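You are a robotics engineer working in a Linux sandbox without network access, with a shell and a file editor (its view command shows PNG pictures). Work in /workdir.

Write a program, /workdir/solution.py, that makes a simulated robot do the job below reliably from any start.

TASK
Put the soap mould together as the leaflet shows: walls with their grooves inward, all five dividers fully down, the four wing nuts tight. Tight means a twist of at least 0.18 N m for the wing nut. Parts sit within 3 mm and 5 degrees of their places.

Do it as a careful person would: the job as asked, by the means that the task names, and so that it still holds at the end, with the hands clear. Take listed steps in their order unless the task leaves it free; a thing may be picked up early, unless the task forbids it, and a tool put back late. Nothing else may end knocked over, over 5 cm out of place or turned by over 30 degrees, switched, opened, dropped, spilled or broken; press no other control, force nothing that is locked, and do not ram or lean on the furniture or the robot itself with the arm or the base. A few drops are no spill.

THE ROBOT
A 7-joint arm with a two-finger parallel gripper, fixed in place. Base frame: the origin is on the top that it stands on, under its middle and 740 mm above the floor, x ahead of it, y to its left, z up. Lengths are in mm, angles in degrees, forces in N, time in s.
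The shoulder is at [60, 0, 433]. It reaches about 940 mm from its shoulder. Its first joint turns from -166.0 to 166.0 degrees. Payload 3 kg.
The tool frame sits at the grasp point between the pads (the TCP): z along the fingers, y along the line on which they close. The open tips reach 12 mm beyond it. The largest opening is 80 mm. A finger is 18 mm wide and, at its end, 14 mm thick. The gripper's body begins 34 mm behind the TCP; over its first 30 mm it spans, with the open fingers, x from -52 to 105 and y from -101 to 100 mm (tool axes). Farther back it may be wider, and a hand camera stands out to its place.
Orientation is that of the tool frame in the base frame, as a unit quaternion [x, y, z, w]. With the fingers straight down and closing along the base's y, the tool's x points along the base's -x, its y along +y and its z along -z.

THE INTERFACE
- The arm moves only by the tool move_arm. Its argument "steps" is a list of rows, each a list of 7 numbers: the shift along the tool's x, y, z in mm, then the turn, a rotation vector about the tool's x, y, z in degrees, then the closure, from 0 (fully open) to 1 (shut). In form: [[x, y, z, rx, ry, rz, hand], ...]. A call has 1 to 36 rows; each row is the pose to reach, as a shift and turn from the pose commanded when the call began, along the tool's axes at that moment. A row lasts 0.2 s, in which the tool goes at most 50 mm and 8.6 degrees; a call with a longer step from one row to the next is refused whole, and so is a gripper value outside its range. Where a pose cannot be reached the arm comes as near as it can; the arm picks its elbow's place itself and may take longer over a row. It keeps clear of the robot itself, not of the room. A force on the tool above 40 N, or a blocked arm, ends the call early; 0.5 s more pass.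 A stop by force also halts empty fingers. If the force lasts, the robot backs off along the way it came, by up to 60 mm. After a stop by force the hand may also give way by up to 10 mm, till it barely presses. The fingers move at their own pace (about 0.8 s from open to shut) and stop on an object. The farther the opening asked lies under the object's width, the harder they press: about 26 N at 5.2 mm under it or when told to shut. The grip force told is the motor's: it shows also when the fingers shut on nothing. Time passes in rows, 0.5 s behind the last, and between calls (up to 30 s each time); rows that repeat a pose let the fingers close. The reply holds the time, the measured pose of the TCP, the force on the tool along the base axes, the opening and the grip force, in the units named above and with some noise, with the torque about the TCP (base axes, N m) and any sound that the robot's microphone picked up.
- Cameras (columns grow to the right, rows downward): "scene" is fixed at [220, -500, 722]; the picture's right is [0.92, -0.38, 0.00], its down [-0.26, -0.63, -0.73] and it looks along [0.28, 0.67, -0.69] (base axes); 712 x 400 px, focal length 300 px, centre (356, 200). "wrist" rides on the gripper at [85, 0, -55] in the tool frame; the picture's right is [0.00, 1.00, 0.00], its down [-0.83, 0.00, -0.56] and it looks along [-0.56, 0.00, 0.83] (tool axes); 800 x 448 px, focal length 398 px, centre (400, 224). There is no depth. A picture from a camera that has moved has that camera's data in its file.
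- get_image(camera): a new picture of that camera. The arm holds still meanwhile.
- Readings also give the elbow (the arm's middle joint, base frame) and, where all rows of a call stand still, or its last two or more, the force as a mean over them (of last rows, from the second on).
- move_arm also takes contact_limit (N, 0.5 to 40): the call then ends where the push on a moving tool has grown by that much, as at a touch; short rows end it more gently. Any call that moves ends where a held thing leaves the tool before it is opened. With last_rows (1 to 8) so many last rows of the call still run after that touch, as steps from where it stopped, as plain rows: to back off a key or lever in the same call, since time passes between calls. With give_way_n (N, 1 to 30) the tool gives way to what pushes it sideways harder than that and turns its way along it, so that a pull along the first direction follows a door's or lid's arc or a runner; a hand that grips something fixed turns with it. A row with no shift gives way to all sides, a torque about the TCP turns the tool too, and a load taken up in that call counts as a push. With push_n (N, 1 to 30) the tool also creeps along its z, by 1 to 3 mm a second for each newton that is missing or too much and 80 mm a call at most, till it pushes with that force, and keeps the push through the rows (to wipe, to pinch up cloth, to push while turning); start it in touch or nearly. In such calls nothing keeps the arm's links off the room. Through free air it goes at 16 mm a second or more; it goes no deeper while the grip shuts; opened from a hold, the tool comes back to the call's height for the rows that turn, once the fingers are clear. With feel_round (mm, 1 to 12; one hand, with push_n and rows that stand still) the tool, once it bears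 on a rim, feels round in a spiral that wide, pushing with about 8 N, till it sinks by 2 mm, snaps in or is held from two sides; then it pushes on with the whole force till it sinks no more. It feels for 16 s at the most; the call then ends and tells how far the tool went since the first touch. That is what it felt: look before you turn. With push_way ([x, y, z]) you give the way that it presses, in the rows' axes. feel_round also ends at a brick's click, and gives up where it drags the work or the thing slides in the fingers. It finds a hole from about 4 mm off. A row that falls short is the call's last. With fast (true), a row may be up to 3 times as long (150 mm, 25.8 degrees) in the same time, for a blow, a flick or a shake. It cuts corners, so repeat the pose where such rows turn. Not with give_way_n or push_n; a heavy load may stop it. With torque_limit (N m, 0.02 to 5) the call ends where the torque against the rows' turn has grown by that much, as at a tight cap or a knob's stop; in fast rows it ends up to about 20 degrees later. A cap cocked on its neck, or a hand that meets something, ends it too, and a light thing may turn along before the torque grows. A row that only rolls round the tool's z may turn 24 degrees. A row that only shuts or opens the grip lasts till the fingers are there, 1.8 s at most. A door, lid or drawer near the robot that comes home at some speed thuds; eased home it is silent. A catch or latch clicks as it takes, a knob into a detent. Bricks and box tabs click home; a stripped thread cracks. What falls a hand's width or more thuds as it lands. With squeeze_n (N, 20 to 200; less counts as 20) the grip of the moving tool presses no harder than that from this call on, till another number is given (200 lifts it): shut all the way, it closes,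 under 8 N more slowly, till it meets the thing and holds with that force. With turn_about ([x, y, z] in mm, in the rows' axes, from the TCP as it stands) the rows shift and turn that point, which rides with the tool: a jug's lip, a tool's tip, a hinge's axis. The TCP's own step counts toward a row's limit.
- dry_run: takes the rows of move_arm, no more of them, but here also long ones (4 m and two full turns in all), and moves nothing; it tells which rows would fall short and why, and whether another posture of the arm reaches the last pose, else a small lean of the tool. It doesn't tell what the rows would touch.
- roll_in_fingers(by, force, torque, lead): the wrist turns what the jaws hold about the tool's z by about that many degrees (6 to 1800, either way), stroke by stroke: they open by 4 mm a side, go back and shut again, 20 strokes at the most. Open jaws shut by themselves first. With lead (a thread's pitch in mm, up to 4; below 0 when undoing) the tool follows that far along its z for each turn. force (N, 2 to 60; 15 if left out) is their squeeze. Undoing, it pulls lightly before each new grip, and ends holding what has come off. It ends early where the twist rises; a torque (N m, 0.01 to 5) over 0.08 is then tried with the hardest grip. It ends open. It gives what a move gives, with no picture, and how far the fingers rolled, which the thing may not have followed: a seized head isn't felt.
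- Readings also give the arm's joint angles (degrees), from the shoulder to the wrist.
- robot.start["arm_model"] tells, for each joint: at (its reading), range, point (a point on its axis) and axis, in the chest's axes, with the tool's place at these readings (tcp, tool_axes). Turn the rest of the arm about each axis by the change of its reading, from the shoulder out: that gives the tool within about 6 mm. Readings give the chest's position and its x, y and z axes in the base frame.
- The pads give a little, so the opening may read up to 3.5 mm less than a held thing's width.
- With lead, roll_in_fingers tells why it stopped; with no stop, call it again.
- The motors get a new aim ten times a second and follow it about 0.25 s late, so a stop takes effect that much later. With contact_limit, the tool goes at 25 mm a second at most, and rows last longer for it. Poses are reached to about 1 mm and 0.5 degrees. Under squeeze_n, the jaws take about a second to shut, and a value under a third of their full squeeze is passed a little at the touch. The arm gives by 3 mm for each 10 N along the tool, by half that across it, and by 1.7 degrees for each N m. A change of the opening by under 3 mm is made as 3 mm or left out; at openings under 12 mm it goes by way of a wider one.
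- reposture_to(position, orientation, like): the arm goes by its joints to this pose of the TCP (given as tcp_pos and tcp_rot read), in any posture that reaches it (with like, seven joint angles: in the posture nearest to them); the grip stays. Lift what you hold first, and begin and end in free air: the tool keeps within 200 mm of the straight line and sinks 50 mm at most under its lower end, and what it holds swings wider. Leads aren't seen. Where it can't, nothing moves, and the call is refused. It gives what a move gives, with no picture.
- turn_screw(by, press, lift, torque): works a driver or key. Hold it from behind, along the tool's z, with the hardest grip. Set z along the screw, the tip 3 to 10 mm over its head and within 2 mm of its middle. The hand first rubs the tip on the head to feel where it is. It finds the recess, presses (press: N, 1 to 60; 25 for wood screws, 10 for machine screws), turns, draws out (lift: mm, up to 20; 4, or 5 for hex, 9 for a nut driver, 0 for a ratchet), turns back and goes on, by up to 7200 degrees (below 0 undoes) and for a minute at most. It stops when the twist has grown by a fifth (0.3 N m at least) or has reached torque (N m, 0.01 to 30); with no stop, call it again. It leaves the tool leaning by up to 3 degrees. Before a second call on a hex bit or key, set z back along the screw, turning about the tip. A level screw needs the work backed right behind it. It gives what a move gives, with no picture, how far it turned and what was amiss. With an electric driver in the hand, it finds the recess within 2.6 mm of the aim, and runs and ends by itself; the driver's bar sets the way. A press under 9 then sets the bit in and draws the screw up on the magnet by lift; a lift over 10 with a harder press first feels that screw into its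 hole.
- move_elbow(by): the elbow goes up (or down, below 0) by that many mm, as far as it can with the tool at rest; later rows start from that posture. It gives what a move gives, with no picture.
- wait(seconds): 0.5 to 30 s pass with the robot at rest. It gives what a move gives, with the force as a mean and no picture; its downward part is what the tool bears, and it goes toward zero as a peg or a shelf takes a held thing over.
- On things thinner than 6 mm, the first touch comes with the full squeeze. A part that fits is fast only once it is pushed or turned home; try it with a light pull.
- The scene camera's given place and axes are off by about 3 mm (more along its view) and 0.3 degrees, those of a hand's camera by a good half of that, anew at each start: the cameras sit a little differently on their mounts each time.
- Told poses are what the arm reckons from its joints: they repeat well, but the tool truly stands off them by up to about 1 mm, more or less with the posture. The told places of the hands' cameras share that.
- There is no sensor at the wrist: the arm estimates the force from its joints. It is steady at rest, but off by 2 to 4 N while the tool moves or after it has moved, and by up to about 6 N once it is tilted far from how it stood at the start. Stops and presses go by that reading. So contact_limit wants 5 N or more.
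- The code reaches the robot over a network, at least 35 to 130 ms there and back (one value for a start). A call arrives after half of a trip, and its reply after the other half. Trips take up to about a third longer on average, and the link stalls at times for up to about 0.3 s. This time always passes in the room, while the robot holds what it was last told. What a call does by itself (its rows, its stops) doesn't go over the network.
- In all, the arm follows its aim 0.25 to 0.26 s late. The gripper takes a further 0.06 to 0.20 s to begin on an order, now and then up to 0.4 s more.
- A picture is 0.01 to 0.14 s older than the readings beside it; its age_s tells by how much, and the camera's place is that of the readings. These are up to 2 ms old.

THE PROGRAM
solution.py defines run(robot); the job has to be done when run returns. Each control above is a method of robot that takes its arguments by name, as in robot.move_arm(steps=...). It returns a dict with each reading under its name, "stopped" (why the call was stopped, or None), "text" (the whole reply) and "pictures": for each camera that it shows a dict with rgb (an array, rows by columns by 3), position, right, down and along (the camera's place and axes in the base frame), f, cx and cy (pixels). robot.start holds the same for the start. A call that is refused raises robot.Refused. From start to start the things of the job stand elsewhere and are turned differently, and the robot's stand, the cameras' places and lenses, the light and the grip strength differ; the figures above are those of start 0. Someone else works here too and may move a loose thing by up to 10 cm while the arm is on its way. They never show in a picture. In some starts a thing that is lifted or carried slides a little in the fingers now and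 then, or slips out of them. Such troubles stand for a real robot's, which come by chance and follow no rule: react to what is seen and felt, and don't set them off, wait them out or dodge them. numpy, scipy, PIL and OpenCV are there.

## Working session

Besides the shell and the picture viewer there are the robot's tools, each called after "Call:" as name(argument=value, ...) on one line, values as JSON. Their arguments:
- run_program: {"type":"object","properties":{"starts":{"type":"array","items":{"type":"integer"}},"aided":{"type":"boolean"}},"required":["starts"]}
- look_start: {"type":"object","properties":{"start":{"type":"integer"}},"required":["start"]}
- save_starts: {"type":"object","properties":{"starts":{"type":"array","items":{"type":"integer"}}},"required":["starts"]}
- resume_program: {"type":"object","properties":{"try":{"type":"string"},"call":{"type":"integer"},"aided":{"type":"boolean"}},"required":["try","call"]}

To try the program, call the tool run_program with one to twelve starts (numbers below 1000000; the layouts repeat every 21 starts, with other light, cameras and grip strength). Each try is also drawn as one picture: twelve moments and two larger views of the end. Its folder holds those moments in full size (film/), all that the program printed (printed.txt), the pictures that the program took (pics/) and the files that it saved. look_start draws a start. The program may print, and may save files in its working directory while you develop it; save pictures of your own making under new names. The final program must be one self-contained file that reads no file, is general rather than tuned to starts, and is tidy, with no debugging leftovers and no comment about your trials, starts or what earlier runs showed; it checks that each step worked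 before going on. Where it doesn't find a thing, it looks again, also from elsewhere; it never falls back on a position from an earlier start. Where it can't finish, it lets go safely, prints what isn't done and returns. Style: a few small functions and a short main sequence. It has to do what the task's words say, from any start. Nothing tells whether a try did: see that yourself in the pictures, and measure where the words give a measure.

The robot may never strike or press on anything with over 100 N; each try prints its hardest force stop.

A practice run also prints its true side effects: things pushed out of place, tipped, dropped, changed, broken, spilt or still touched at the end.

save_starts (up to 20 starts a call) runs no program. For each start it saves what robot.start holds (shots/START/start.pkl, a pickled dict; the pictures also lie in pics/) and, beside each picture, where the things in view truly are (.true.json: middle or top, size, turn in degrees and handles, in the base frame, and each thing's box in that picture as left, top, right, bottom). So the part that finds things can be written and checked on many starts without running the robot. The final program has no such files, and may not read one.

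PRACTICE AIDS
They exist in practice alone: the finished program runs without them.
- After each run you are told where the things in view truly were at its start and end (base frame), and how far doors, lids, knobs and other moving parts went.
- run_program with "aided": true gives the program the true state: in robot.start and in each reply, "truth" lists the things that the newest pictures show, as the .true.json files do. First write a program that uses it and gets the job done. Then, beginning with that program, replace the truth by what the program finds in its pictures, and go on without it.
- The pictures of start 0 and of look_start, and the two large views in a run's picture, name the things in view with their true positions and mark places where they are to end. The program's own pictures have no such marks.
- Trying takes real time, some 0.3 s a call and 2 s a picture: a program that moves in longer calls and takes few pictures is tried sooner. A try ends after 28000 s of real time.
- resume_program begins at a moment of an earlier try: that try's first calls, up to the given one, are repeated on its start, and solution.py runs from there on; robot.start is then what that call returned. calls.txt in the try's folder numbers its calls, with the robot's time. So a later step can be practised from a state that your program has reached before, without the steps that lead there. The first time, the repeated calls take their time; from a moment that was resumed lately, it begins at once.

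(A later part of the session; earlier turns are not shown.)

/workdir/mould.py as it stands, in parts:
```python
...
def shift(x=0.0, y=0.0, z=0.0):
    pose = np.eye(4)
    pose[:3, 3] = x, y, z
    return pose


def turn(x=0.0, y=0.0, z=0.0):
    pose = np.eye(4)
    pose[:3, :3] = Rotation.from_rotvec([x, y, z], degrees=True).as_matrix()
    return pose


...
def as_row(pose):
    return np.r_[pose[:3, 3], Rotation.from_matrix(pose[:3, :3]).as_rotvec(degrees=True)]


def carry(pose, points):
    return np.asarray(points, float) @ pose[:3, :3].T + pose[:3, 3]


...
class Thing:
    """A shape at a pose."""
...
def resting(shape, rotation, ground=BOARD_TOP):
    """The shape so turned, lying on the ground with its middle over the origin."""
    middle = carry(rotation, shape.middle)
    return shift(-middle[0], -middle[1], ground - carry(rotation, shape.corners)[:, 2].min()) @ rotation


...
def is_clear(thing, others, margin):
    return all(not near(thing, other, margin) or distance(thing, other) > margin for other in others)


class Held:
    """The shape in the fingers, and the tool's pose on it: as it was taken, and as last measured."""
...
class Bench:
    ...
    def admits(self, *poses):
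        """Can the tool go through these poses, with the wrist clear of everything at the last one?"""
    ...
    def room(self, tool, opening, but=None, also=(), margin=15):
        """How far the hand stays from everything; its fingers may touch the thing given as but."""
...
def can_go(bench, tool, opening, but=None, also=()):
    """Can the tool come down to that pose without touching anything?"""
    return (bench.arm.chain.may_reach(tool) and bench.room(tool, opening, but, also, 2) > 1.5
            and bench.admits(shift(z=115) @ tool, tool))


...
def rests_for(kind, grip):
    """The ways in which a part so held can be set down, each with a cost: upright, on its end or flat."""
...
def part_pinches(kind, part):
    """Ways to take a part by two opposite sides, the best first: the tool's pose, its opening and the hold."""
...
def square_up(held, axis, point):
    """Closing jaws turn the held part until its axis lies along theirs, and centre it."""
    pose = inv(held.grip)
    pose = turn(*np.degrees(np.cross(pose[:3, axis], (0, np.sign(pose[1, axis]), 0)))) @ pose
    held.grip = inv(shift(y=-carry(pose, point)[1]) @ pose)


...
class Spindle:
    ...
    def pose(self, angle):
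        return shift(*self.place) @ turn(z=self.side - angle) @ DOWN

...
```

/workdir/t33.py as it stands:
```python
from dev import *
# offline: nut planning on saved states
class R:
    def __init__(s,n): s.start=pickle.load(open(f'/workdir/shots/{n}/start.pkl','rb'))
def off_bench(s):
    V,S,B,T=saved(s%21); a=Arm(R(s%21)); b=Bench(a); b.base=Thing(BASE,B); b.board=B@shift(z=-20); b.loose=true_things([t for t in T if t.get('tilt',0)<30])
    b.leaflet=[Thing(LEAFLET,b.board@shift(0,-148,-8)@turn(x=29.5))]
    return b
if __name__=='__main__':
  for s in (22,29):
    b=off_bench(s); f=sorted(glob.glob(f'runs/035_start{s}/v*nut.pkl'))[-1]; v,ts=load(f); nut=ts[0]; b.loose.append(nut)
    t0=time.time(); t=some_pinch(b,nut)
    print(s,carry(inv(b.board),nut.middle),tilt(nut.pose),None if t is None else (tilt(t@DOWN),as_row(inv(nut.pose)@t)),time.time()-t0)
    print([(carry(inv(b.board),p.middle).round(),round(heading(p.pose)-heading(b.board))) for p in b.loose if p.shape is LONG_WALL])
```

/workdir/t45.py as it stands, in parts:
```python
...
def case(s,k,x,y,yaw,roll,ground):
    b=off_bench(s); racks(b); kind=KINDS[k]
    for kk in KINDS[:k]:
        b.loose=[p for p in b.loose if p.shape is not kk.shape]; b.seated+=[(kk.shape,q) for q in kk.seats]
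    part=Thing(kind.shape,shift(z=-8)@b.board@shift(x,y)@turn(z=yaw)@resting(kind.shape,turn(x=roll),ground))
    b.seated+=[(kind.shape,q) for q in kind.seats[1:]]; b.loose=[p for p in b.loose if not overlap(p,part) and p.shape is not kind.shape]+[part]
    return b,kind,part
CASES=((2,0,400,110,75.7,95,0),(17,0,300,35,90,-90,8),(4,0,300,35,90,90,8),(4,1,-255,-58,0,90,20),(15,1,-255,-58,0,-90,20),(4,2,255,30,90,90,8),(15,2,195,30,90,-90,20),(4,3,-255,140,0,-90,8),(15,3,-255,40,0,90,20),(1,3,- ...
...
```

```bash
cd /workdir && cat > t53.py <<'E'
from t45 import *
b,kind,part=case(*CASES[2])
t,o,h=next(((t,o,h) for t,o,h in part_pinches(kind,part) if can_go(b,t,o,part)))
b.loose.remove(part); b.held=Held(kind.shape,inv(part.pose)@t); square_up(b.held,h[0],h[2]); g=b.held.grip; print(h,as_row(g))
r=rests_for(kind,g)[1][1]
for x in (-150,0,150):
  for yaw in (0,180):
    p=Thing(kind.shape,b.board@shift(x,165)@turn(z=yaw)@resting(kind.shape,r,0)); t=p.pose@g
    print(x,yaw,is_clear(p,b.things+b.racks,16),b.room(t,61),b.admits(shift(z=115)@t,t),t[:3,3],carry(inv(b.board)@p.pose,kind.shape.corners).max(0))
E
time python t53.py
```

```text
(2, 45.0, array([108.,   0.,  22.])) [109.  13.  22.  88.  22.  23.]
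-150 0 True -16.262765663642348 False [354. 367.  30.] [-28. 188.  18.]
-150 180 True -9.669737041837024 True [199. 212.  30.] [-28. 188.  18.]
0 0 True -0.3474355253465191 True [460. 473.  30.] [122. 188.  18.]
0 180 True -0.17207300537731385 True [305. 318.  30.] [122. 188.  18.]
150 0 False -3.693778715275414 True [566. 579.  30.] [272. 187.  18.]
150 180 False -16.575247386130137 True [411. 424.  30.] [272. 188.  18.]
real	0m1.955s
user	0m1.940s
sys	0m0.148s
```

```bash
cd /workdir; ls; wc -l src/*.py; cat dev.py; cat stub.py; cat scen_drop.py
```

```text
__pycache__
brief.py
cal11.pkl
callof.py
dev.py
ed.py
geo
geo.pkl
good_034.py
lib0.py
m11.pkl
m19.pkl
mont.py
mould.py
nut117.pkl
nut99.pkl
nuts11.pkl
o1.txt
o2.txt
pics
plot.py
rect.py
runs
scen_drop.py
shots
show.py
solution.py
src
src_035
src_037
start0
stub.py
summ.py
summ2.py
summ3.py
surveys.py
t1.py
t10.py
t11.py
t12.py
t13.py
t14.py
t15.py
t16.py
t17.py
t18.py
t19.py
t2.py
t20.py
t21.py
t22.py
t23.py
t24.py
t25.py
t26.py
t27.py
t28.py
t3.py
t30.py
t31.py
t32.py
t33.py
t34.py
t35.py
t36.py
t37.py
t38.py
t39.py
t4.py
t40.py
t41.py
t42.py
t43.py
t44.py
t45.py
t46.py
t47.py
t48.py
t49.py
t5.py
t50.py
t51.py
t52.py
t53.py
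t6.py
t7.py
t8.py
t9.py
watch.sh
watch.txt
  261 src/a_geometry.py
  172 src/b_vision.py
  206 src/c_arm.py
  147 src/d_find.py
  183 src/e_bench.py
  155 src/ee_survey.py
   85 src/ef_handle.py
  196 src/f_parts.py
  172 src/ff_fallen.py
  292 src/g_nuts.py
   65 src/h_main.py
 1934 total
import pickle,sys,time,json,glob,os,importlib
import numpy as np,cv2
np.set_printoptions(precision=2,suppress=True,linewidth=170)
src=''.join(open(f).read() for f in sorted(glob.glob('/workdir/src/*.py')))
if not os.path.exists('/workdir/mould.py') or open('/workdir/mould.py').read()!=src: open('/workdir/mould.py','w').write(src)
sys.path.insert(0,'/workdir')
import mould as M
from mould import *
def overlay(view,things,sc=2,crop=None,others=()):
    im=cv2.resize(view.rgb.astype(np.uint8)[...,::-1],None,fx=sc,fy=sc,interpolation=cv2.INTER_CUBIC)
    allpx=[]
    for t in things:
        pts,px,nm=view.edges(t,[o for o in list(things)+list(others) if o is not t])
        allpx.append(px)
        for p in px: cv2.circle(im,tuple(((p+.5)*sc*8-4).round().astype(int)),6,(0,255,0),-1,cv2.LINE_AA,3)
    if crop:
        c=(np.vstack(allpx).mean(0)*sc).astype(int) if len(np.vstack(allpx)) else np.array([400,224])*sc
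        im=cv2.getRectSubPix(im,(crop,crop),(float(c[0]),float(c[1])))
    return im
def sheet(ims,cols,name='/workdir/pics/a.png'):
    h=max(i.shape[0] for i in ims); w=max(i.shape[1] for i in ims)
    out=np.zeros((h*((len(ims)+cols-1)//cols),w*cols,3),np.uint8)
    for k,i in enumerate(ims): out[(k//cols)*h:(k//cols)*h+i.shape[0],(k%cols)*w:(k%cols)*w+i.shape[1]]=i
    cv2.imwrite(name,out)
MOUNT0=shift(85,0,-55.3)@turn(y=-34.2)@turn(z=90)
def mkview(r,mount=MOUNT0):
    p=r['pictures']['wrist']; tool=camera_pose(p)@inv(MOUNT0); tool[:3,3]=r['tcp_pos']
    return View(p,tool,mount,r['opening'])
def bundle(views,things,slacks,reaches=(8,6,4,3,2,2,1.5,1.5),vs=(0.3,0.3,0.3,.03,.03,.03),ms=(3,3,3,.3,.3,.3),others=()):
    n=6*(1+len(things)+len(views))
    sig=np.r_[ms,np.ravel(slacks),np.tile(vs,len(views))]+1e-4; total=np.zeros(n)
    for reach in reaches:
        A=np.diag(1/sig**2); b=-total/sig**2; res=[]
        for i,v in enumerate(views):
            for j,t in enumerate(things):
                pts,nm,off,w=observe(v,t,[o for o in list(things)+list(others) if o is not t],reach)
                if not len(pts): continue
                J=np.zeros((len(pts),n))
                J[:,:6]=-slopes(v,v.camera,carry(inv(v.camera)@t.pose,pts),nm)
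                J[:,6+6*j:12+6*j]=slopes(v,t.pose,pts,nm)
                k=6*(1+len(things)+i)
                J[:,k:k+6]=-slopes(v,v.tool,carry(inv(v.tool)@t.pose,pts),nm)
                A+=J.T@(J*w[:,None]); b+=J.T@(w*off); res.append((w*off**2).sum()/w.sum() if w.sum()>0 else 0)
        d=np.linalg.solve(A,b); total+=d
        m=views[0].mount@twist(d[:6])
        for j,t in enumerate(things): t.pose=t.pose@twist(d[6+6*j:12+6*j])
        for i,v in enumerate(views):
            k=6*(1+len(things)+i); v.mount=m; v.tool=v.tool@twist(d[k:k+6])
    return total.reshape(-1,6),np.sqrt(np.diag(inv(A))).reshape(-1,6),np.sqrt(np.mean(res))
def truth_frame(s):
    T=[t for c in ('scene','wrist') for t in json.load(open(f'/workdir/shots/{s}/pics/000_{c}.true.json'))['things']]
    return frame_from(T),T
def frame_from(ts):
    ts=list({(t['name'],tuple(t['centre'])):t for t in ts}.values())
    ld=[t for t in ts if t['name']=='long divider']; cd=[t for t in ts if t['name']=='cross divider']
    yaw=(ld[0]['yaw']+90) if ld else (cd[0]['yaw']+180)
    R=turn(z=yaw)[:2,:2]
    b=[t for t in ts if t['name']=='mould base']
    if b: o=np.array(b[0]['centre'][:2])
    elif len(ld)==2: o=np.mean([t['centre'][:2] for t in ld],0)-R@[195.5,30]
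    else: o=np.mean([t['centre'][:2] for t in cd],0)-R@[-255,61]
    return shift(*o,28)@turn(z=yaw)
def pack(v): return dict(jpg=cv2.imencode('.png',v.rgb.astype(np.uint8),[cv2.IMWRITE_PNG_COMPRESSION,1])[1],f=v.focal,cx=v.centre[0]+.5,cy=v.centre[1]+.5,tool=v.tool,mount=v.mount,opening=v.opening)
def unpack(d): return View({**d,'rgb':cv2.imdecode(d['jpg'],1)} if 'jpg' in d else d,d['tool'],d['mount'],d['opening'])
def saved(s):
    D=pickle.load(open(f'/workdir/runs/0{13 if s<11 else 14}_start{s}/survey.pkl','rb'))
    return [unpack(v) for v in D['views']],unpack(D['scene']),shift(z=2)@D['B'],D['truth']
SH={'long wall':LONG_WALL,'end wall':END_WALL,'long divider':LONG_DIVIDER,'cross divider':CROSS_DIVIDER}
def true_things(T):
    return [Thing(SH[t['name']],shift(*t['centre'])@turn(z=t['yaw'])@shift(*-SH[t['name']].middle)) for t in T if t['name'] in SH]
NLOG=[0]
def log(*a,view=None,things=()):
    open('log.txt','a').write(('[%d] '%(NLOG[0]+1) if view is not None else '')+' '.join(('%.2f'%x if isinstance(x,float) else str(x)[:(16 if 'force on the tool changed' in str(x) else 300)]) for x in a)+'\n')
    if view is not None:
        NLOG[0]+=1
        pickle.dump((pack(view),[([k for k,v in vars(M).items() if v is t.shape][0],t.pose) for t in things]),open('v%03d_%s.pkl'%(NLOG[0],a[0]),'wb'))
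M.log=log
def load(path):
    d,ts=pickle.load(open(path,'rb')); return unpack(d),[Thing(getattr(M,n),p) for n,p in ts]
def aided_bench(robot,s):
    a=Arm(robot); V,S,B,T=saved(s%21); b=Bench(a); b.base=Thing(BASE,B); b.loose=true_things([t for t in T if t.get('tilt',0)<30])
    b.leaflet=[Thing(LEAFLET,B@shift(0,-148,-28)@turn(x=29.5))]
    a.line(lifted(a.pose,400)); views=[]
    for x,y,yw,lean in ((150,60,0,20),(60,60,180,15),(20,60,90,0),(-60,60,-60,10)):
        a.travel(a.facing(carry(B,(x,y,0)),290,heading(B)+yw,lean)); views.append(a.look())
    a.mount=calibrate(views,[b.base],[(5,5,.3,.05,.05,2)]); print('mount',as_row(inv(a.told_mount)@a.mount))
    return b,T
class Resumed:
    def __init__(s,robot,n):
        s.r=robot; st=pickle.load(open(f'/workdir/shots/{n%21}/start.pkl','rb'))
        s.start={**robot.start,**{k:st[k] for k in ('arm_model','chest position','chest axes')},'pictures':robot.get_image(camera='wrist')['pictures']}
    def __getattr__(s,n): return getattr(s.r,n)
def layout(robot):
    return int(np.argmin([norm(np.array(pickle.load(open(f'/workdir/shots/{n}/start.pkl','rb'))['tcp_pos'])-robot.start['tcp_pos']) for n in range(21)]))
import sys; sys.path.insert(0,'/workdir')
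from dev import *
import sys; sys.path.insert(0,'/workdir')
from dev import *
DROP={'long wall':0.6,'end wall':1,'long divider':1,'cross divider':1}
def run(robot):
    rng=np.random.default_rng(int(robot.start['pictures']['wrist']['rgb'].sum())%100000)
    todo={k for k,p in DROP.items() if rng.random()<p}
    take0=M.take
    def take(bench,kind,part,grasp):
        take0(bench,kind,part,grasp)
        if kind.name in todo:
            todo.remove(kind.name); a=bench.arm
            roll,dx,dy=rng.choice([-1,1])*rng.uniform(5,22),rng.uniform(-10,10),rng.uniform(-15,15)
            if kind.shape is LONG_WALL: roll=abs(roll)*np.sign(part.pose[:2,1]@(part.middle[:2]-SHOULDER))
            p=a.pose@inv(bench.held.grip)
            a.line(p@shift(dx,dy,20)@turn(x=roll)@shift(z=-25)@bench.held.grip); a.jaws(40); a.follow([a.aim]*3)
            log('INJECTED',kind.name,roll,dx,dy); bench.held=None
            raise Trouble('injected')
    M.take=take
    bench=Bench(Arm(robot))
    for kind in KINDS:
        while bench.free_seats(kind):
            if not persist(bench,place,kind):
                print('FAILED',kind.name,bench.trouble); return
    print('OK')
```

```bash
cd /workdir; cat src/a_geometry.py src/b_vision.py src/c_arm.py
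```

```text
"""Puts the soap mould together: long walls, end walls, long dividers, cross dividers, wing nuts.

Lengths are in mm and angles in degrees; poses are 4 x 4 matrices in the robot's base frame.
Every part is found and measured by fitting the edges of its model to the hand camera's pictures.
"""
import itertools

import cv2
import numpy as np
from numpy.linalg import inv, norm
from scipy import fft, ndimage
from scipy.spatial import ConvexHull
from scipy.spatial.transform import Rotation


class Trouble(Exception):
    """A step did not work."""


# ---------------------------------------------------------------- poses

def shift(x=0.0, y=0.0, z=0.0):
    pose = np.eye(4)
    pose[:3, 3] = x, y, z
    return pose


def turn(x=0.0, y=0.0, z=0.0):
    pose = np.eye(4)
    pose[:3, :3] = Rotation.from_rotvec([x, y, z], degrees=True).as_matrix()
    return pose


def twist(row):
    """The pose for a shift and a rotation vector."""
    return shift(*row[:3]) @ turn(*row[3:6])


def as_row(pose):
    return np.r_[pose[:3, 3], Rotation.from_matrix(pose[:3, :3]).as_rotvec(degrees=True)]


def carry(pose, points):
    return np.asarray(points, float) @ pose[:3, :3].T + pose[:3, 3]


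def heading(pose):
    return np.degrees(np.arctan2(pose[1, 0], pose[0, 0]))


def tilt(pose):
    return np.degrees(np.arccos(np.clip(pose[2, 2], -1, 1)))


def wrap(angle):
    return (angle + 180) % 360 - 180


def unit(vectors):
    return vectors / np.maximum(norm(vectors, axis=-1, keepdims=True), 1e-9)


# ---------------------------------------------------------------- models

def box(xs, ys, zs):
    return np.array(list(itertools.product(xs, ys, zs)), float)


def ring(x, y, z, radius, count=12):
    angles = np.linspace(0, 2 * np.pi, count + 1)
    return np.c_[x + radius * np.cos(angles), y + radius * np.sin(angles), np.full(count + 1, z)]


def layer(outline, axis, level):
    return np.insert(np.array(outline + outline[:1], float), axis, level, axis=1)


def prism(near, far):
    """The edges of a prism between two closed outlines."""
    return [near, far] + [np.array(pair) for pair in zip(near[:-1], far[:-1])]


def dotted(lines, spacing):
    """Points along the lines, their tangents, and the widest spacing at which each is still kept."""
    points, tangents, ranks = [np.zeros((0, 3))], [np.zeros((0, 3))], [np.zeros(0)]
    for line in lines:
        for a, b in zip(line[:-1], line[1:]):
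            steps = np.arange(int(norm(b - a) / spacing + 0.6))
            points.append(a + (b - a) * (steps[:, None] + 0.5) / max(len(steps), 1))
            tangents.append(np.tile(unit(b - a), (len(steps), 1)))
            offsets = steps - len(steps) // 2
            ranks.append(np.where(offsets, (offsets & -offsets) * spacing, 2 * norm(b - a)))
    return np.vstack(points), np.vstack(tangents), np.concatenate(ranks)


class Shape:
    """Edges that a picture may show, convex solids that hide them, and upright round pieces.

    Its marks are the shape with only those edges that tell how it sits between the fingers.
    """

    def __init__(self, lines, solids, rounds=(), spacing=3.0, marks=None):
        self.points, self.tangents, _ = dotted(lines, spacing)
        self.dots = dotted(lines, 0.5)
        self.faces = [np.unique(ConvexHull(solid).equations.round(5), axis=0) for solid in solids]
        self.solids, self.corners = solids, np.vstack(solids)
        self.middle = (self.corners.min(0) + self.corners.max(0)) / 2
        self.rounds, self.spacing = rounds, spacing
        scatter = self.middle + np.ptp(self.corners, axis=0) * (np.arange(80)[:, None] * (0.819, 0.671, 0.55) % 1 - 0.5)
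        self.body = scatter[self.depth(scatter) < 0]
        self.marks = Shape(marks, solids, spacing=0.5) if marks else self

    def outline(self, eye):
        """Points and tangents on the edges, with the flanks of the round pieces as seen from eye."""
        kept = self.dots[2] > np.maximum(norm(self.dots[0] - eye, axis=1) * self.spacing / 400, 0.1)
        points, tangents = [self.dots[0][kept]], [self.dots[1][kept]]
        for x, y, (z0, r0), (z1, r1) in self.rounds:
            away = eye[:2] - (x, y)
            reach = (r0 + (r1 - r0) * (eye[2] - z0) / (z1 - z0)) / max(norm(away), 1e-6)
            if abs(reach) >= 1:
                continue
            for side in (-1, 1):
                angle = np.arctan2(away[1], away[0]) + side * np.arccos(reach)
                a, b = (np.array([x + r * np.cos(angle), y + r * np.sin(angle), z]) for z, r in ((z0, r0), (z1, r1)))
                share = np.arange(0.5, (z1 - z0) / self.spacing) * self.spacing / (z1 - z0)
                points.append(a + share[:, None] * (b - a))
                tangents.append(np.tile(unit(b - a), (len(share), 1)))
        return np.vstack(points), np.vstack(tangents)

    def hides(self, points, eye, skin=0.15):
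        """For each point: does the line from it to eye pass through the shape?"""
        hidden = np.zeros(len(points), bool)
        for faces in self.faces:
            depth = points @ faces[:, :3].T + faces[:, 3] + skin
            rate = (eye - points) @ faces[:, :3].T
            cut = -depth / np.where(abs(rate) < 1e-9, 1e-9, rate)
            enter = np.where(rate < -1e-9, cut, 0).max(1).clip(0)
            leave = np.where(rate >= -1e-9, cut, 1).min(1).clip(None, 1)
            hidden |= enter < leave
        return hidden

    def depth(self, points):
        """For each point: about how far it lies outside the shape (below 0: inside)."""
        return np.min([(points @ faces[:, :3].T + faces[:, 3]).max(1) for faces in self.faces], axis=0)


BOARD_TOP, BASE_HEIGHT, WALL_HEIGHT, STUD_HEIGHT, TAB_TOP = 8.0, 20.0, 45.0, 59.0, 61.0
STUD_X, STUD_Y, WALL_Y, END_X, LONG_Y, CROSS_X = 112.0, 74.0, 72.0, 98.5, 21.5, 48.0
STUDS = [(x, y) for x in (STUD_X, -STUD_X) for y in (STUD_Y, -STUD_Y)]


def base_shape():
    """The origin is the middle of the plate's top; its rounded rim shows a little lower."""
    rim = [(-131, -91), (131, -91), (131, 91), (-131, 91)]
    lines = [layer(rim, 2, -1.4)] + [ring(x, y, STUD_HEIGHT, 2.2, 8) for x, y in STUDS]
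    solids = [box((-131, 131), (-91, 91), (-BASE_HEIGHT, -1.4))]
    solids += [np.vstack([ring(x, y, z, 2.9, 8) for z in (0, STUD_HEIGHT - 1)]) for x, y in STUDS]
    return Shape(lines, solids, [(x, y, (0, 3.0), (STUD_HEIGHT - 1, 3.0)) for x, y in STUDS])


def wall_shape(length, thickness, depth, grooves, holes=(), lead=0):
    """The origin is under the middle; the grooves, as (x, width), open toward +y."""
    front, floor, end = thickness / 2, thickness / 2 - depth, length / 2

    def plan(flare):
        corners = [(end, front), (end, -front), (-end, -front), (-end, front)]
        for x, width in grooves:
            half = width / 2 + flare
            corners += [(x - half, front), (x - half, floor), (x + half, floor), (x + half, front)]
        return corners

    lines = prism(layer(plan(0), 2, 0), layer(plan(0), 2, WALL_HEIGHT))
    lines[1] = layer(plan(1), 2, WALL_HEIGHT)
    for upright in lines[2:6]:
        upright[0, 2] = lead
    corners = lines[0][:4]
    tapered, raised = corners - corners * (lead / length, 0, 0), corners + (0, 0, lead)
    lines[0] = np.vstack([tapered[0], raised[:2], tapered[1:3], raised[2:], tapered[3], lines[0][4:-1], tapered[0]])
    lines += [ring(x, y, z, 4.0, 8) for x, y in holes for z in (0, WALL_HEIGHT)]
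    lands = [-end] + [x + side * width / 2 for x, width in grooves for side in (-1, 1)] + [end]
    solids = [box((-end, end), (-front, floor), (0, WALL_HEIGHT))]
    solids += [box(lands[k:k + 2], (floor - 1, front), (0, WALL_HEIGHT)) for k in range(0, len(lands), 2)]
    return Shape(lines, solids)


def divider_shape(length, tabs, top_slots=(), bottom_slots=()):
    """The origin is under the middle."""
    end, top = length / 2, 44.0
    slot = [(-3.5, 0), (-2, 3), (-2, 22), (2, 22), (2, 3), (3.5, 0)]
    lower = [[(x + dx, dz) for dx, dz in slot] for x in bottom_slots]
    upper = [[(x - dx, top - dz) for dx, dz in slot] for x in top_slots]
    upper += [[(x + 14, top), (x + 14, TAB_TOP - 4), (x + 10, TAB_TOP), (x - 10, TAB_TOP),
               (x - 14, TAB_TOP - 4), (x - 14, top)] for x in tabs]
    outline = [(-end, top), (-end, 3), (1.5 - end, 0), *sum(lower, []), (end - 1.5, 0), (end, 3), (end, top)]
    outline += sum(sorted(upper, reverse=True), [])
    lands = [-end] + [x + side * 2 for x in top_slots for side in (-1, 1)] + [end]
    solids = [box((-end, end), (-1.5, 1.5), (0, top / 2))]
    solids += [box(lands[k:k + 2], (-1.5, 1.5), (top / 2 - 1, top)) for k in range(0, len(lands), 2)]
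    solids += [box((x - 14, x + 14), (-1.5, 1.5), (top - 1, TAB_TOP)) for x in tabs]
    lines = prism(layer(outline, 1, -1.5), layer(outline, 1, 1.5))
    return Shape(lines, solids, marks=lines[2:])


def nut_shape():
    """The origin is under the boss; the wings spread along x."""
    wing = [(6.6, 1.4), (11.1, 3.0), (16.0, 10.9), (15.5, 16.1), (10.9, 17.0), (5.3, 9.4)]
    lines = [ring(0, 0, 0, 6.9, 24), ring(0, 0, 9.1, 5.5, 20), ring(0, 0, 0, 3.8, 14), ring(0, 0, 9.1, 3.1, 12)]
    solids = [np.vstack([ring(0, 0, 0, 6.9, 16), ring(0, 0, 9.1, 5.5, 16)])]
    for side in (-1, 1):
        faces = [layer([(side * x, z) for x, z in wing], 1, y) for y in (-1.5, 1.5)]
        lines += prism(*faces)
        solids.append(np.vstack(faces))
    return Shape(lines, solids, [(0, 0, (0, 6.9), (9.1, 5.5))], spacing=1.5)


def finger_shape(side):
    """In the tool's axes, from the face of the pad."""
    def slab(x, ys, zs):
        return box((-x, x), side * np.array(ys), zs)
    lines = [np.array([(8.55, side * y, z) for y, z in ((1, 9.65), (9.4, 9.65), (9.4, -5.3), (2, -5.3))]),
             np.array([(-7.95, side * y, -5.85) for y in (2, 7)])]
    stem = np.vstack([slab(8, (8, 14), (-4,)), slab(10.5, (8, 26), (-34,))])
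    return Shape(lines, [slab(7.9, (0, 14), (-5.3, 9.65)) + (0.3, 0, 0), stem], spacing=1.0)


BASE = base_shape()
LONG_WALL = wall_shape(244, 18, 4, [(-END_X, 9), (-CROSS_X, 4), (0, 4), (CROSS_X, 4), (END_X, 9)],
                       [(x, WALL_Y - STUD_Y) for x in (-STUD_X, STUD_X)])
END_WALL = wall_shape(132, 8, 3, [(-LONG_Y, 4), (LONG_Y, 4)], lead=3)
LONG_DIVIDER = divider_shape(194, (-24, 24), top_slots=(-CROSS_X, 0, CROSS_X))
CROSS_DIVIDER = divider_shape(132, (0,), bottom_slots=(-LONG_Y, LONG_Y))
NUT = nut_shape()
FINGERS = {side: finger_shape(side) for side in (-1, 1)}


class Thing:
    """A shape at a pose."""

    def __init__(self, shape, pose):
        self.shape, self.pose, self.bounded, self.extent = shape, pose, None, None

    @property
    def middle(self):
        return carry(self.pose, self.shape.middle)

    @property
    def bounds(self):
        """The lowest and the highest corner of its bounding box."""
        if self.bounded is not self.pose:
            corners = carry(self.pose, self.shape.corners)
            self.bounded, self.extent = self.pose, np.array([corners.min(0), corners.max(0)])
        return self.extent

    def may_hide(self, points, eye):
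        """Does its bounding box meet that of the lines from the points to eye, up to its own height?"""
        low, high = self.bounds + [[-2], [2]]
        share = ((high[2] - points[:, 2:]) / np.maximum(eye[2] - points[:, 2:], 1e-6)).clip(0, 1)
        ends = np.vstack([points, points + share * (eye - points)])
        return (ends.min(0) < high).all() and (ends.max(0) > low).all()


# ---------------------------------------------------------------- pictures and edge fitting

GAMMA = 2.2


def camera_pose(picture):
    pose = shift(*picture["position"])
    axes = np.array([picture["right"], picture["down"], picture["along"]]).T
    pose[:3, :3] = Rotation.from_matrix(axes).as_matrix()
    return pose


class View:
    """One picture, with the pose of the tool and of the camera on it."""

    def __init__(self, picture, tool, mount, opening):
        self.rgb = picture["rgb"].astype(np.float32)
        self.light = cv2.GaussianBlur(self.rgb ** GAMMA, (0, 0), 0.7)
        self.focal, self.centre = picture["f"], np.array([picture["cx"], picture["cy"]]) - 0.5
        self.size = np.array(self.rgb.shape[1::-1])
        self.tool, self.mount, self.opening = tool, mount, opening

    @property
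    def fingers(self):
        sides = () if self.opening is None else (-1, 1)
        return [Thing(FINGERS[side], self.tool @ shift(y=side * self.opening / 2)) for side in sides]

    @property
    def camera(self):
        return self.tool @ self.mount

    def project(self, points):
        local = carry(inv(self.camera), points)
        depth = np.where(local[..., 2:] > 1, local[..., 2:], 1e-3)
        return self.focal * local[..., :2] / depth + self.centre

    def rays(self, pixels):
        flat = (np.asarray(pixels, float) - self.centre) / self.focal
        return unit(np.concatenate([flat, np.ones_like(flat[..., :1])], -1)) @ self.camera[:3, :3].T

    def on_level(self, pixels, height):
        rays, eye = self.rays(pixels), self.camera[:3, 3]
        return eye + rays * (height - eye[2]) / np.minimum(rays[..., 2:], -1e-3)

    def inside(self, pixels, margin=4):
        return ((pixels > margin) & (pixels < self.size - 1 - margin)).all(-1)

    @staticmethod
    def sample(pixels, image):
        flat = pixels.reshape(len(pixels), -1, 2).astype(np.float32)
        values = cv2.remap(image, flat, None, cv2.INTER_LINEAR, borderMode=cv2.BORDER_REPLICATE)
        return values.reshape(pixels.shape[:-1] + image.shape[2:])

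    def unhidden(self, others=(), rim=11):
        """A mask of the picture that is 0 on the fingers and on the other things."""
        mask = np.ones(self.rgb.shape[:2], np.float32)
        for thing in [*self.fingers, *others]:
            for solid in thing.shape.solids:
                corners = self.project(carry(thing.pose, solid)).clip(-9999, 9999)
                cv2.fillConvexPoly(mask, cv2.convexHull(corners.astype(np.int32)), 0)
        return cv2.erode(mask, np.ones((rim, rim)))

    def clear(self, points, others, skin=-1.0):
        """For each point: is it in the picture, with no finger or other thing before it?"""
        seen = self.inside(self.project(points))
        for other in others:
            if seen.any() and other.may_hide(points[seen], self.camera[:3, 3]):
                back = inv(other.pose)
                seen[seen] = ~other.shape.hides(carry(back, points[seen]), carry(back, self.camera[:3, 3]), skin)
        return seen

    def edges(self, thing, others=(), bare=False):
        """The thing's visible edge points: in its own frame, as pixels, and their normals in the picture."""
        eye = carry(inv(thing.pose), self.camera[:3, 3])
        points, tangents = thing.shape.outline(eye)
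        placed = carry(thing.pose, points)
        pixels = self.project(placed)
        along = self.project(carry(thing.pose, points + tangents * 0.1)) - pixels
        seen = ~thing.shape.hides(points, eye) & (norm(np.cross(unit(points - eye), tangents), axis=1) > 0.2)
< truncated lines 341-348 >
... the light changes there, and how clear a step that is (0 to 1)."""
        offsets = np.arange(-reach - 4, reach + 4.1, 0.5)
        tangents = np.c_[normals[:, 1], -normals[:, 0]]
        grid = (pixels[:, None, None] + offsets[None, :, None, None] * normals[:, None, None]
                + np.array([-1.5, 0, 1.5])[None, None, :, None] * tangents[:, None, None])
        light = self.sample(grid, self.light).mean(2)
        colours = light ** (1 / GAMMA)
        slope = colours[:, 2:] - colours[:, :-2]
        sharp = norm(slope[:, 6:-6] - (slope[:, :-12] + slope[:, 12:]) / 2, axis=2)
        step = np.minimum(norm(slope[:, 6:-6], axis=2), sharp)
        level = 1.5 + 0.025 * norm(colours[:, 7:-7], axis=2)
        return offsets[7:-7], norm(light[:, 8:-6] - light[:, 6:-8], axis=2), step ** 2 / (step ** 2 + level ** 2)

    def match(self, pixels, normals, reach):
        """For each edge point the likeliest step in the picture: its offset and its weight."""
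        offsets, steep, quality = self.contrast(pixels, normals, reach + 0.5)
        peak = (steep[:, 1:-1] >= steep[:, :-2]) & (steep[:, 1:-1] > steep[:, 2:])
        worth = peak * quality[:, 1:-1] * np.exp(-(offsets[1:-1] / reach) ** 2)
        rows, best = np.arange(len(pixels)), worth.argmax(1) + 1
        before, at, after = (steep[rows, best + k] for k in (-1, 0, 1))
        fine = (0.25 * (after - before) / np.maximum(2 * at - before - after, 1e-6)).clip(-0.25, 0.25)
        return offsets[best] + fine, quality[rows, best] * peak.any(1)


def slopes(view, pose, points, normals):
    """How far edge points move along their normals for small shifts and turns of their own frame."""
    relative = inv(view.camera) @ pose
    local = carry(relative, points)
    pull = np.c_[normals, -(normals * local[:, :2]).sum(1) / local[:, 2]] * view.focal / local[:, 2:]
    own = pull @ relative[:3, :3]
    return np.c_[own, np.radians(np.cross(points, own))]


def observe(view, thing, others, reach):
    """Edge points with their normals, the offsets to the picture's edges and robust weights."""
    points, pixels, normals = view.edges(thing, others)
    if not len(points):
        return points, normals, np.zeros(0), np.zeros(0)
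    offsets, quality = view.match(pixels, normals, reach)
    return points, normals, offsets, quality / (1 + (offsets / (0.45 * reach)) ** 2)


def fit(thing, views, slack, others=(), reaches=(6, 4, 3, 2, 1.5, 1.5)):
    """Moves the thing onto the pictures' edges; slack is the doubt in its six own coordinates."""
    first, stiffness = thing.pose, 1 / np.square(np.array(slack, float) + 1e-4)
    for reach in reaches:
        matrix, right = np.diag(stiffness), -stiffness * as_row(inv(first) @ thing.pose)
        for view in views:
            points, normals, offsets, weights = observe(view, thing, others, reach)
            rows = slopes(view, thing.pose, points, normals)
            matrix, right = matrix + rows.T @ (rows * weights[:, None]), right + rows.T @ (weights * offsets)
        thing.pose = thing.pose @ twist(np.linalg.solve(matrix, right))
    return support(thing, views, others)


def support(thing, views, others=(), reach=1.5):
    """The share of the thing's visible edges that the pictures bear out."""
    weights = np.concatenate([observe(view, thing, others, reach)[3] for view in views])
    return weights.sum() / (len(weights) + 10)


def calibrate(views, things, slacks, by_fingers=False, reaches=(10, 8, 6, 4, 3, 2, 2, 1.5, 1.5)):
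    """Fits the things, the camera's mount and a small error of each view's pose together; returns the mount."""
    doubt = np.r_[3, 3, 3, 0.3, 0.3, 0.3, np.ravel(slacks), np.tile((0.3, 0.3, 0.3, 0.03, 0.03, 0.03), len(views))] + 1e-4
    moved = np.zeros(len(doubt))
    for reach in reaches:
        matrix, right = np.diag(1 / doubt ** 2), -moved / doubt ** 2
        for i, view in enumerate(views, len(things) + 1):
            for j, thing in enumerate(things + view.fingers * by_fingers, 1):
                points, normals, offsets, weights = observe(view, thing, things, reach)
                rows = np.zeros((len(points), len(doubt) // 6, 6))
                movers = [(0, view.camera, -1)] + [(i, view.tool, -1), (j, thing.pose, 1)] * (thing in things)
                for k, frame, sign in movers:
                    rows[:, k] = sign * slopes(view, frame, carry(inv(frame) @ thing.pose, points), normals)
                rows = rows.reshape(len(points), len(doubt))
                matrix, right = matrix + rows.T @ (rows * weights[:, None]), right + rows.T @ (weights * offsets)
        change = np.linalg.solve(matrix, right)
        moved += change
        steps = [twist(row) for row in change.reshape(-1, 6)]
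        for thing, step in zip(things, steps[1:]):
            thing.pose = thing.pose @ step
        for view, step in zip(views, steps[len(things) + 1:]):
            view.tool, view.mount = view.tool @ step, view.mount @ steps[0]
    return views[0].mount


# ---------------------------------------------------------------- the arm

DOWN = turn(y=180)
SHOULDER = np.array([60.0, 0.0])
CRUISE = 135.0


def bearing(point):
    """The direction from the arm's first axis to a point."""
    return np.degrees(np.arctan2(point[1] - SHOULDER[1], point[0] - SHOULDER[0]))


def between(first, last, share):
    row = as_row(inv(first) @ last)
    return first @ twist(row * share)


def gap(first, last):
    """How far two poses are apart, a degree counting as 2 mm."""
    return norm(as_row(inv(first) @ last) * (1, 1, 1, 2, 2, 2))


def lifted(pose, height):
    return shift(z=max(height - pose[2, 3], 0)) @ pose


def straight(first, last, step=45.0):
    """Poses on the straight way, a row apart."""
    row = as_row(inv(first) @ last)
    count = int(max(norm(row[:3]) / step, norm(row[3:]) / 8.0)) + 1
    return [between(first, last, (k + 1) / count) for k in range(count)]


def spiral(attempt):
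    """A small shift, another for each attempt and farther out each time."""
    return shift(*0.5 * np.sqrt(attempt) * np.array([np.cos(2.4 * attempt), np.sin(2.4 * attempt)]))


class Chain:
    """The arm's kinematics."""

    def __init__(self, start):
        model = start["arm_model"]
        chest = shift(*start["chest position"])
        chest[:3, :3] = np.array(start["chest axes"]).T
        self.known, (self.low, self.high) = np.array(model["at"]), np.array(model["range"], float).T
        self.low[4], self.high[4] = -115, 115  # the wrist is never flipped over
        self.points, self.axes = carry(chest, model["point"]), unit(np.array(model["axis"]) @ chest[:3, :3].T)
        self.tool = shift(*model["tcp"])
        self.tool[:3, :3] = Rotation.from_matrix(np.array(model["tool_axes"]).T).as_matrix()
        self.tool = chest @ self.tool

    def forward(self, joints):
        """The tool's pose, and a point on each joint's axis with its direction."""
        turns = Rotation.from_rotvec(self.axes * (joints - self.known)[:, None], degrees=True).as_matrix()
        links = np.tile(np.eye(4), (8, 1, 1))
        links[1:, :3, :3], links[1:, :3, 3] = turns, self.points - np.einsum("kij,kj->ki", turns, self.points)
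        for k in range(1, 8):
            links[k] = links[k - 1] @ links[k]
        axes = np.einsum("kij,kj->ki", links[:7, :3, :3], self.axes)
        points = np.einsum("kij,kj->ki", links[:7, :3, :3], self.points) + links[:7, :3, 3]
        return links[7] @ self.tool, points, axes

    def may_reach(self, goal):
        """A quick test: can the wrist's middle be near enough to the shoulder?"""
        away = carry(inv(goal), self.points[0]) + (0, 0, 210)
        return np.hypot(np.hypot(*away[:2]) - 88, away[2]) < 722

    def solve(self, goal, near=None, margin=3.0):
        """Joint angles for a pose with the elbow up, or None."""
        if near is None:
            yaw = np.degrees(np.arctan2(-goal[1, 0] - goal[0, 1], goal[1, 1] - goal[0, 0]))
            middle = (self.low[6] + self.high[6]) / 2
            side = bearing(carry(goal, (0, 0, -200)))
            near = np.array([side, 20, 0, 110, 0, 50, wrap(side - yaw - middle) + middle])
        joints = np.clip(near, self.low + margin, self.high - margin)
        for _ in range(40):
            tool, points, axes = self.forward(joints)
            miss = np.r_[goal[:3, 3] - tool[:3, 3], 200 * Rotation.from_matrix(goal[:3, :3] @ tool[:3, :3].T).as_rotvec()]
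            if norm(miss) < 0.3 and abs(joints[2]) < 0.5:
                return joints
            rates = np.vstack([np.cross(axes, tool[:3, 3] - points).T, 200 * axes.T, 200 * np.eye(7)[2]])
            miss = np.r_[miss, -200 * np.radians(joints[2])]
            change = np.degrees(rates.T @ np.linalg.solve(rates @ rates.T + 60 * np.eye(7), miss))
            joints = np.clip(joints + change * min(1, 20 / abs(change).max()), self.low + margin, self.high - margin)
        return None


class Arm:
    """Moves the robot, takes its pictures and keeps its latest readings."""

    def __init__(self, robot):
        self.robot, self.chain, self.closure, self.unreached = robot, Chain(robot.start), 0.0, []
        self.note(robot.start)
        self.told_mount = self.mount = inv(self.pose) @ camera_pose(robot.start["pictures"]["wrist"])

    def note(self, reply, aim=None):
        """Keeps a reply's readings, and the aim from which the next rows will count."""
        self.pose = shift(*reply["tcp_pos"])
        self.pose[:3, :3] = Rotation.from_quat(reply["tcp_rot"]).as_matrix()
        self.joints, self.opening = np.array(reply["joint angles"]), reply["opening"]
        self.force, self.reply = np.array(reply["ft_force"]), reply
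        lost = aim is None or reply["stopped"] or gap(aim, self.pose) > 2.5
        self.aim = self.pose if lost else between(aim, self.pose, 0.25)
        return reply["stopped"]

    def follow(self, poses, **options):
        """Goes through the poses; returns why it stopped early, or None."""
        while poses:
            poses = straight(self.aim, poses[0]) + poses[1:]
            rows, poses = [as_row(inv(self.aim) @ pose).round(1) for pose in poses[:20]], poses[20:]
            reply = self.robot.move_arm(steps=[[*map(float, row), self.closure] for row in rows], **options)
            if self.note(reply, self.aim @ twist(rows[-1])):
                return reply["stopped"]
        return None

    def line(self, goal, step=45.0, **options):
        return self.follow(straight(self.aim, goal, step), **options)

    def go(self, *goals, step=45.0, **options):
        """Goes straight from goal to goal, and has to arrive."""
        poses = [pose for first, last in zip((self.aim, *goals), goals) for pose in straight(first, last, step)]
        self.checked(self.follow(poses, **options))
        if gap(self.pose, goals[-1]) > 5:
            self.checked(self.line(goals[-1], step, **options))
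        if gap(self.pose, goals[-1]) > 5:
            self.unreached.append(goals[-1])
            raise Trouble("the arm fell short of a pose")

    def jaws(self, opening, **options):
        self.closure = round(float(np.clip(1 - opening / 80, 0, 1)), 2)
        return self.follow([self.aim], **options)

    def arc(self, goal):
        """Poses on the way that turns all joints evenly, never below its ends, and the joint angles at its end."""
        last = self.chain.solve(goal)
        if last is None:
            raise Trouble("a pose is out of reach")
        first = self.chain.solve(self.aim, self.joints)
        first = self.joints if first is None else first
        ends, poses = [self.chain.forward(joints)[0] for joints in (first, last)], [self.aim]
        count, hop = int(abs(last - first).max()) + 1, min(20, gap(self.aim, goal) / 15)
        for share in np.arange(1, count + 1) / count:
            pose = self.chain.forward(first + (last - first) * share)[0]
            pose = pose @ between(inv(ends[0]) @ self.aim, inv(ends[1]) @ goal, share)
            pose[2, 3] = self.aim[2, 3] + (goal[2, 3] - self.aim[2, 3]) * share + hop * np.sin(np.pi * share)
            row = as_row(inv(poses[-1]) @ pose)
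            if share == 1 or max(norm(row[:3]) / 30, norm(row[3:]) / 6.0) > 1:
                poses += straight(poses[-1], pose)
        return poses[1:], last

    def raise_elbow(self, joints):
        if self.reply["elbow"][2] < self.chain.forward(joints)[1][3, 2] - 5:
            self.note(self.robot.move_elbow(by=200), self.aim)

    def travel(self, goal, cruise=CRUISE):
        """Up, across and down to goal; high in the air, an awkward posture is changed for a good one."""
        if self.aim[2, 3] < cruise - 5:
            self.checked(self.line(lifted(self.aim, cruise)))
        above = lifted(goal, cruise)
        poses, joints = self.arc(above)
        self.checked(self.follow(poses))
        self.raise_elbow(joints)
        if abs(self.joints - joints).max() > 60 and min(self.pose[2, 3], above[2, 3]) > 350:
            log("REPOSTURE", self.joints, joints)
            self.note(self.robot.reposture_to(position=above[:3, 3].tolist(), like=joints.tolist(),
                                              orientation=Rotation.from_matrix(above[:3, :3]).as_quat().tolist()))
        if gap(self.pose, goal) > 2.5:
            self.go(goal)

    def settle(self, goal, reach=0.0, tolerance=0.35):
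        """Comes to goal afresh until points reach mm along the tool's x are that close to their places."""
        for attempt in range(12):
            self.go(goal @ twist(np.array([1.3, 1.4, 0, 0.6, 0.7, 0.8]) * np.cos(attempt * np.arange(2, 8))) @ shift(z=-2), goal)
            ends = [(reach, 0, 35), (-reach, 0, 35)]
            if abs(carry(self.pose, ends) - carry(goal, ends))[:, :2].max() < tolerance * (1 + attempt / 12):
                break

    @staticmethod
    def checked(stopped):
        if stopped:
            raise Trouble(f"the arm was stopped: {stopped}")

    def look(self):
        picture = self.robot.get_image(camera="wrist")["pictures"]["wrist"]
        tool = camera_pose(picture) @ inv(self.told_mount)
        tool[:3, 3] = self.pose[:3, 3]
        return View(picture, tool, self.mount, self.opening)

    def facing(self, target, distance, yaw, lean=0.0):
        """The tool's pose for a picture of target; lean is the line of sight's angle from the vertical."""
        camera = shift(*target) @ turn(z=yaw) @ DOWN @ turn(y=-lean) @ turn(z=90) @ shift(z=-distance)
        return camera @ inv(self.mount)

    def overlook(self):
        picture = self.robot.get_image(camera="scene")["pictures"]["scene"]
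        return View(picture, camera_pose(picture), np.eye(4), None)

    def reaches(self, *poses):
        """Can the tool go through these poses in one posture?"""
        joints = None
        for pose in poses:
            joints = self.chain.solve(pose, joints)
            if joints is None or any(gap(pose, other) < 30 for other in self.unreached):
                return False
        return True
```

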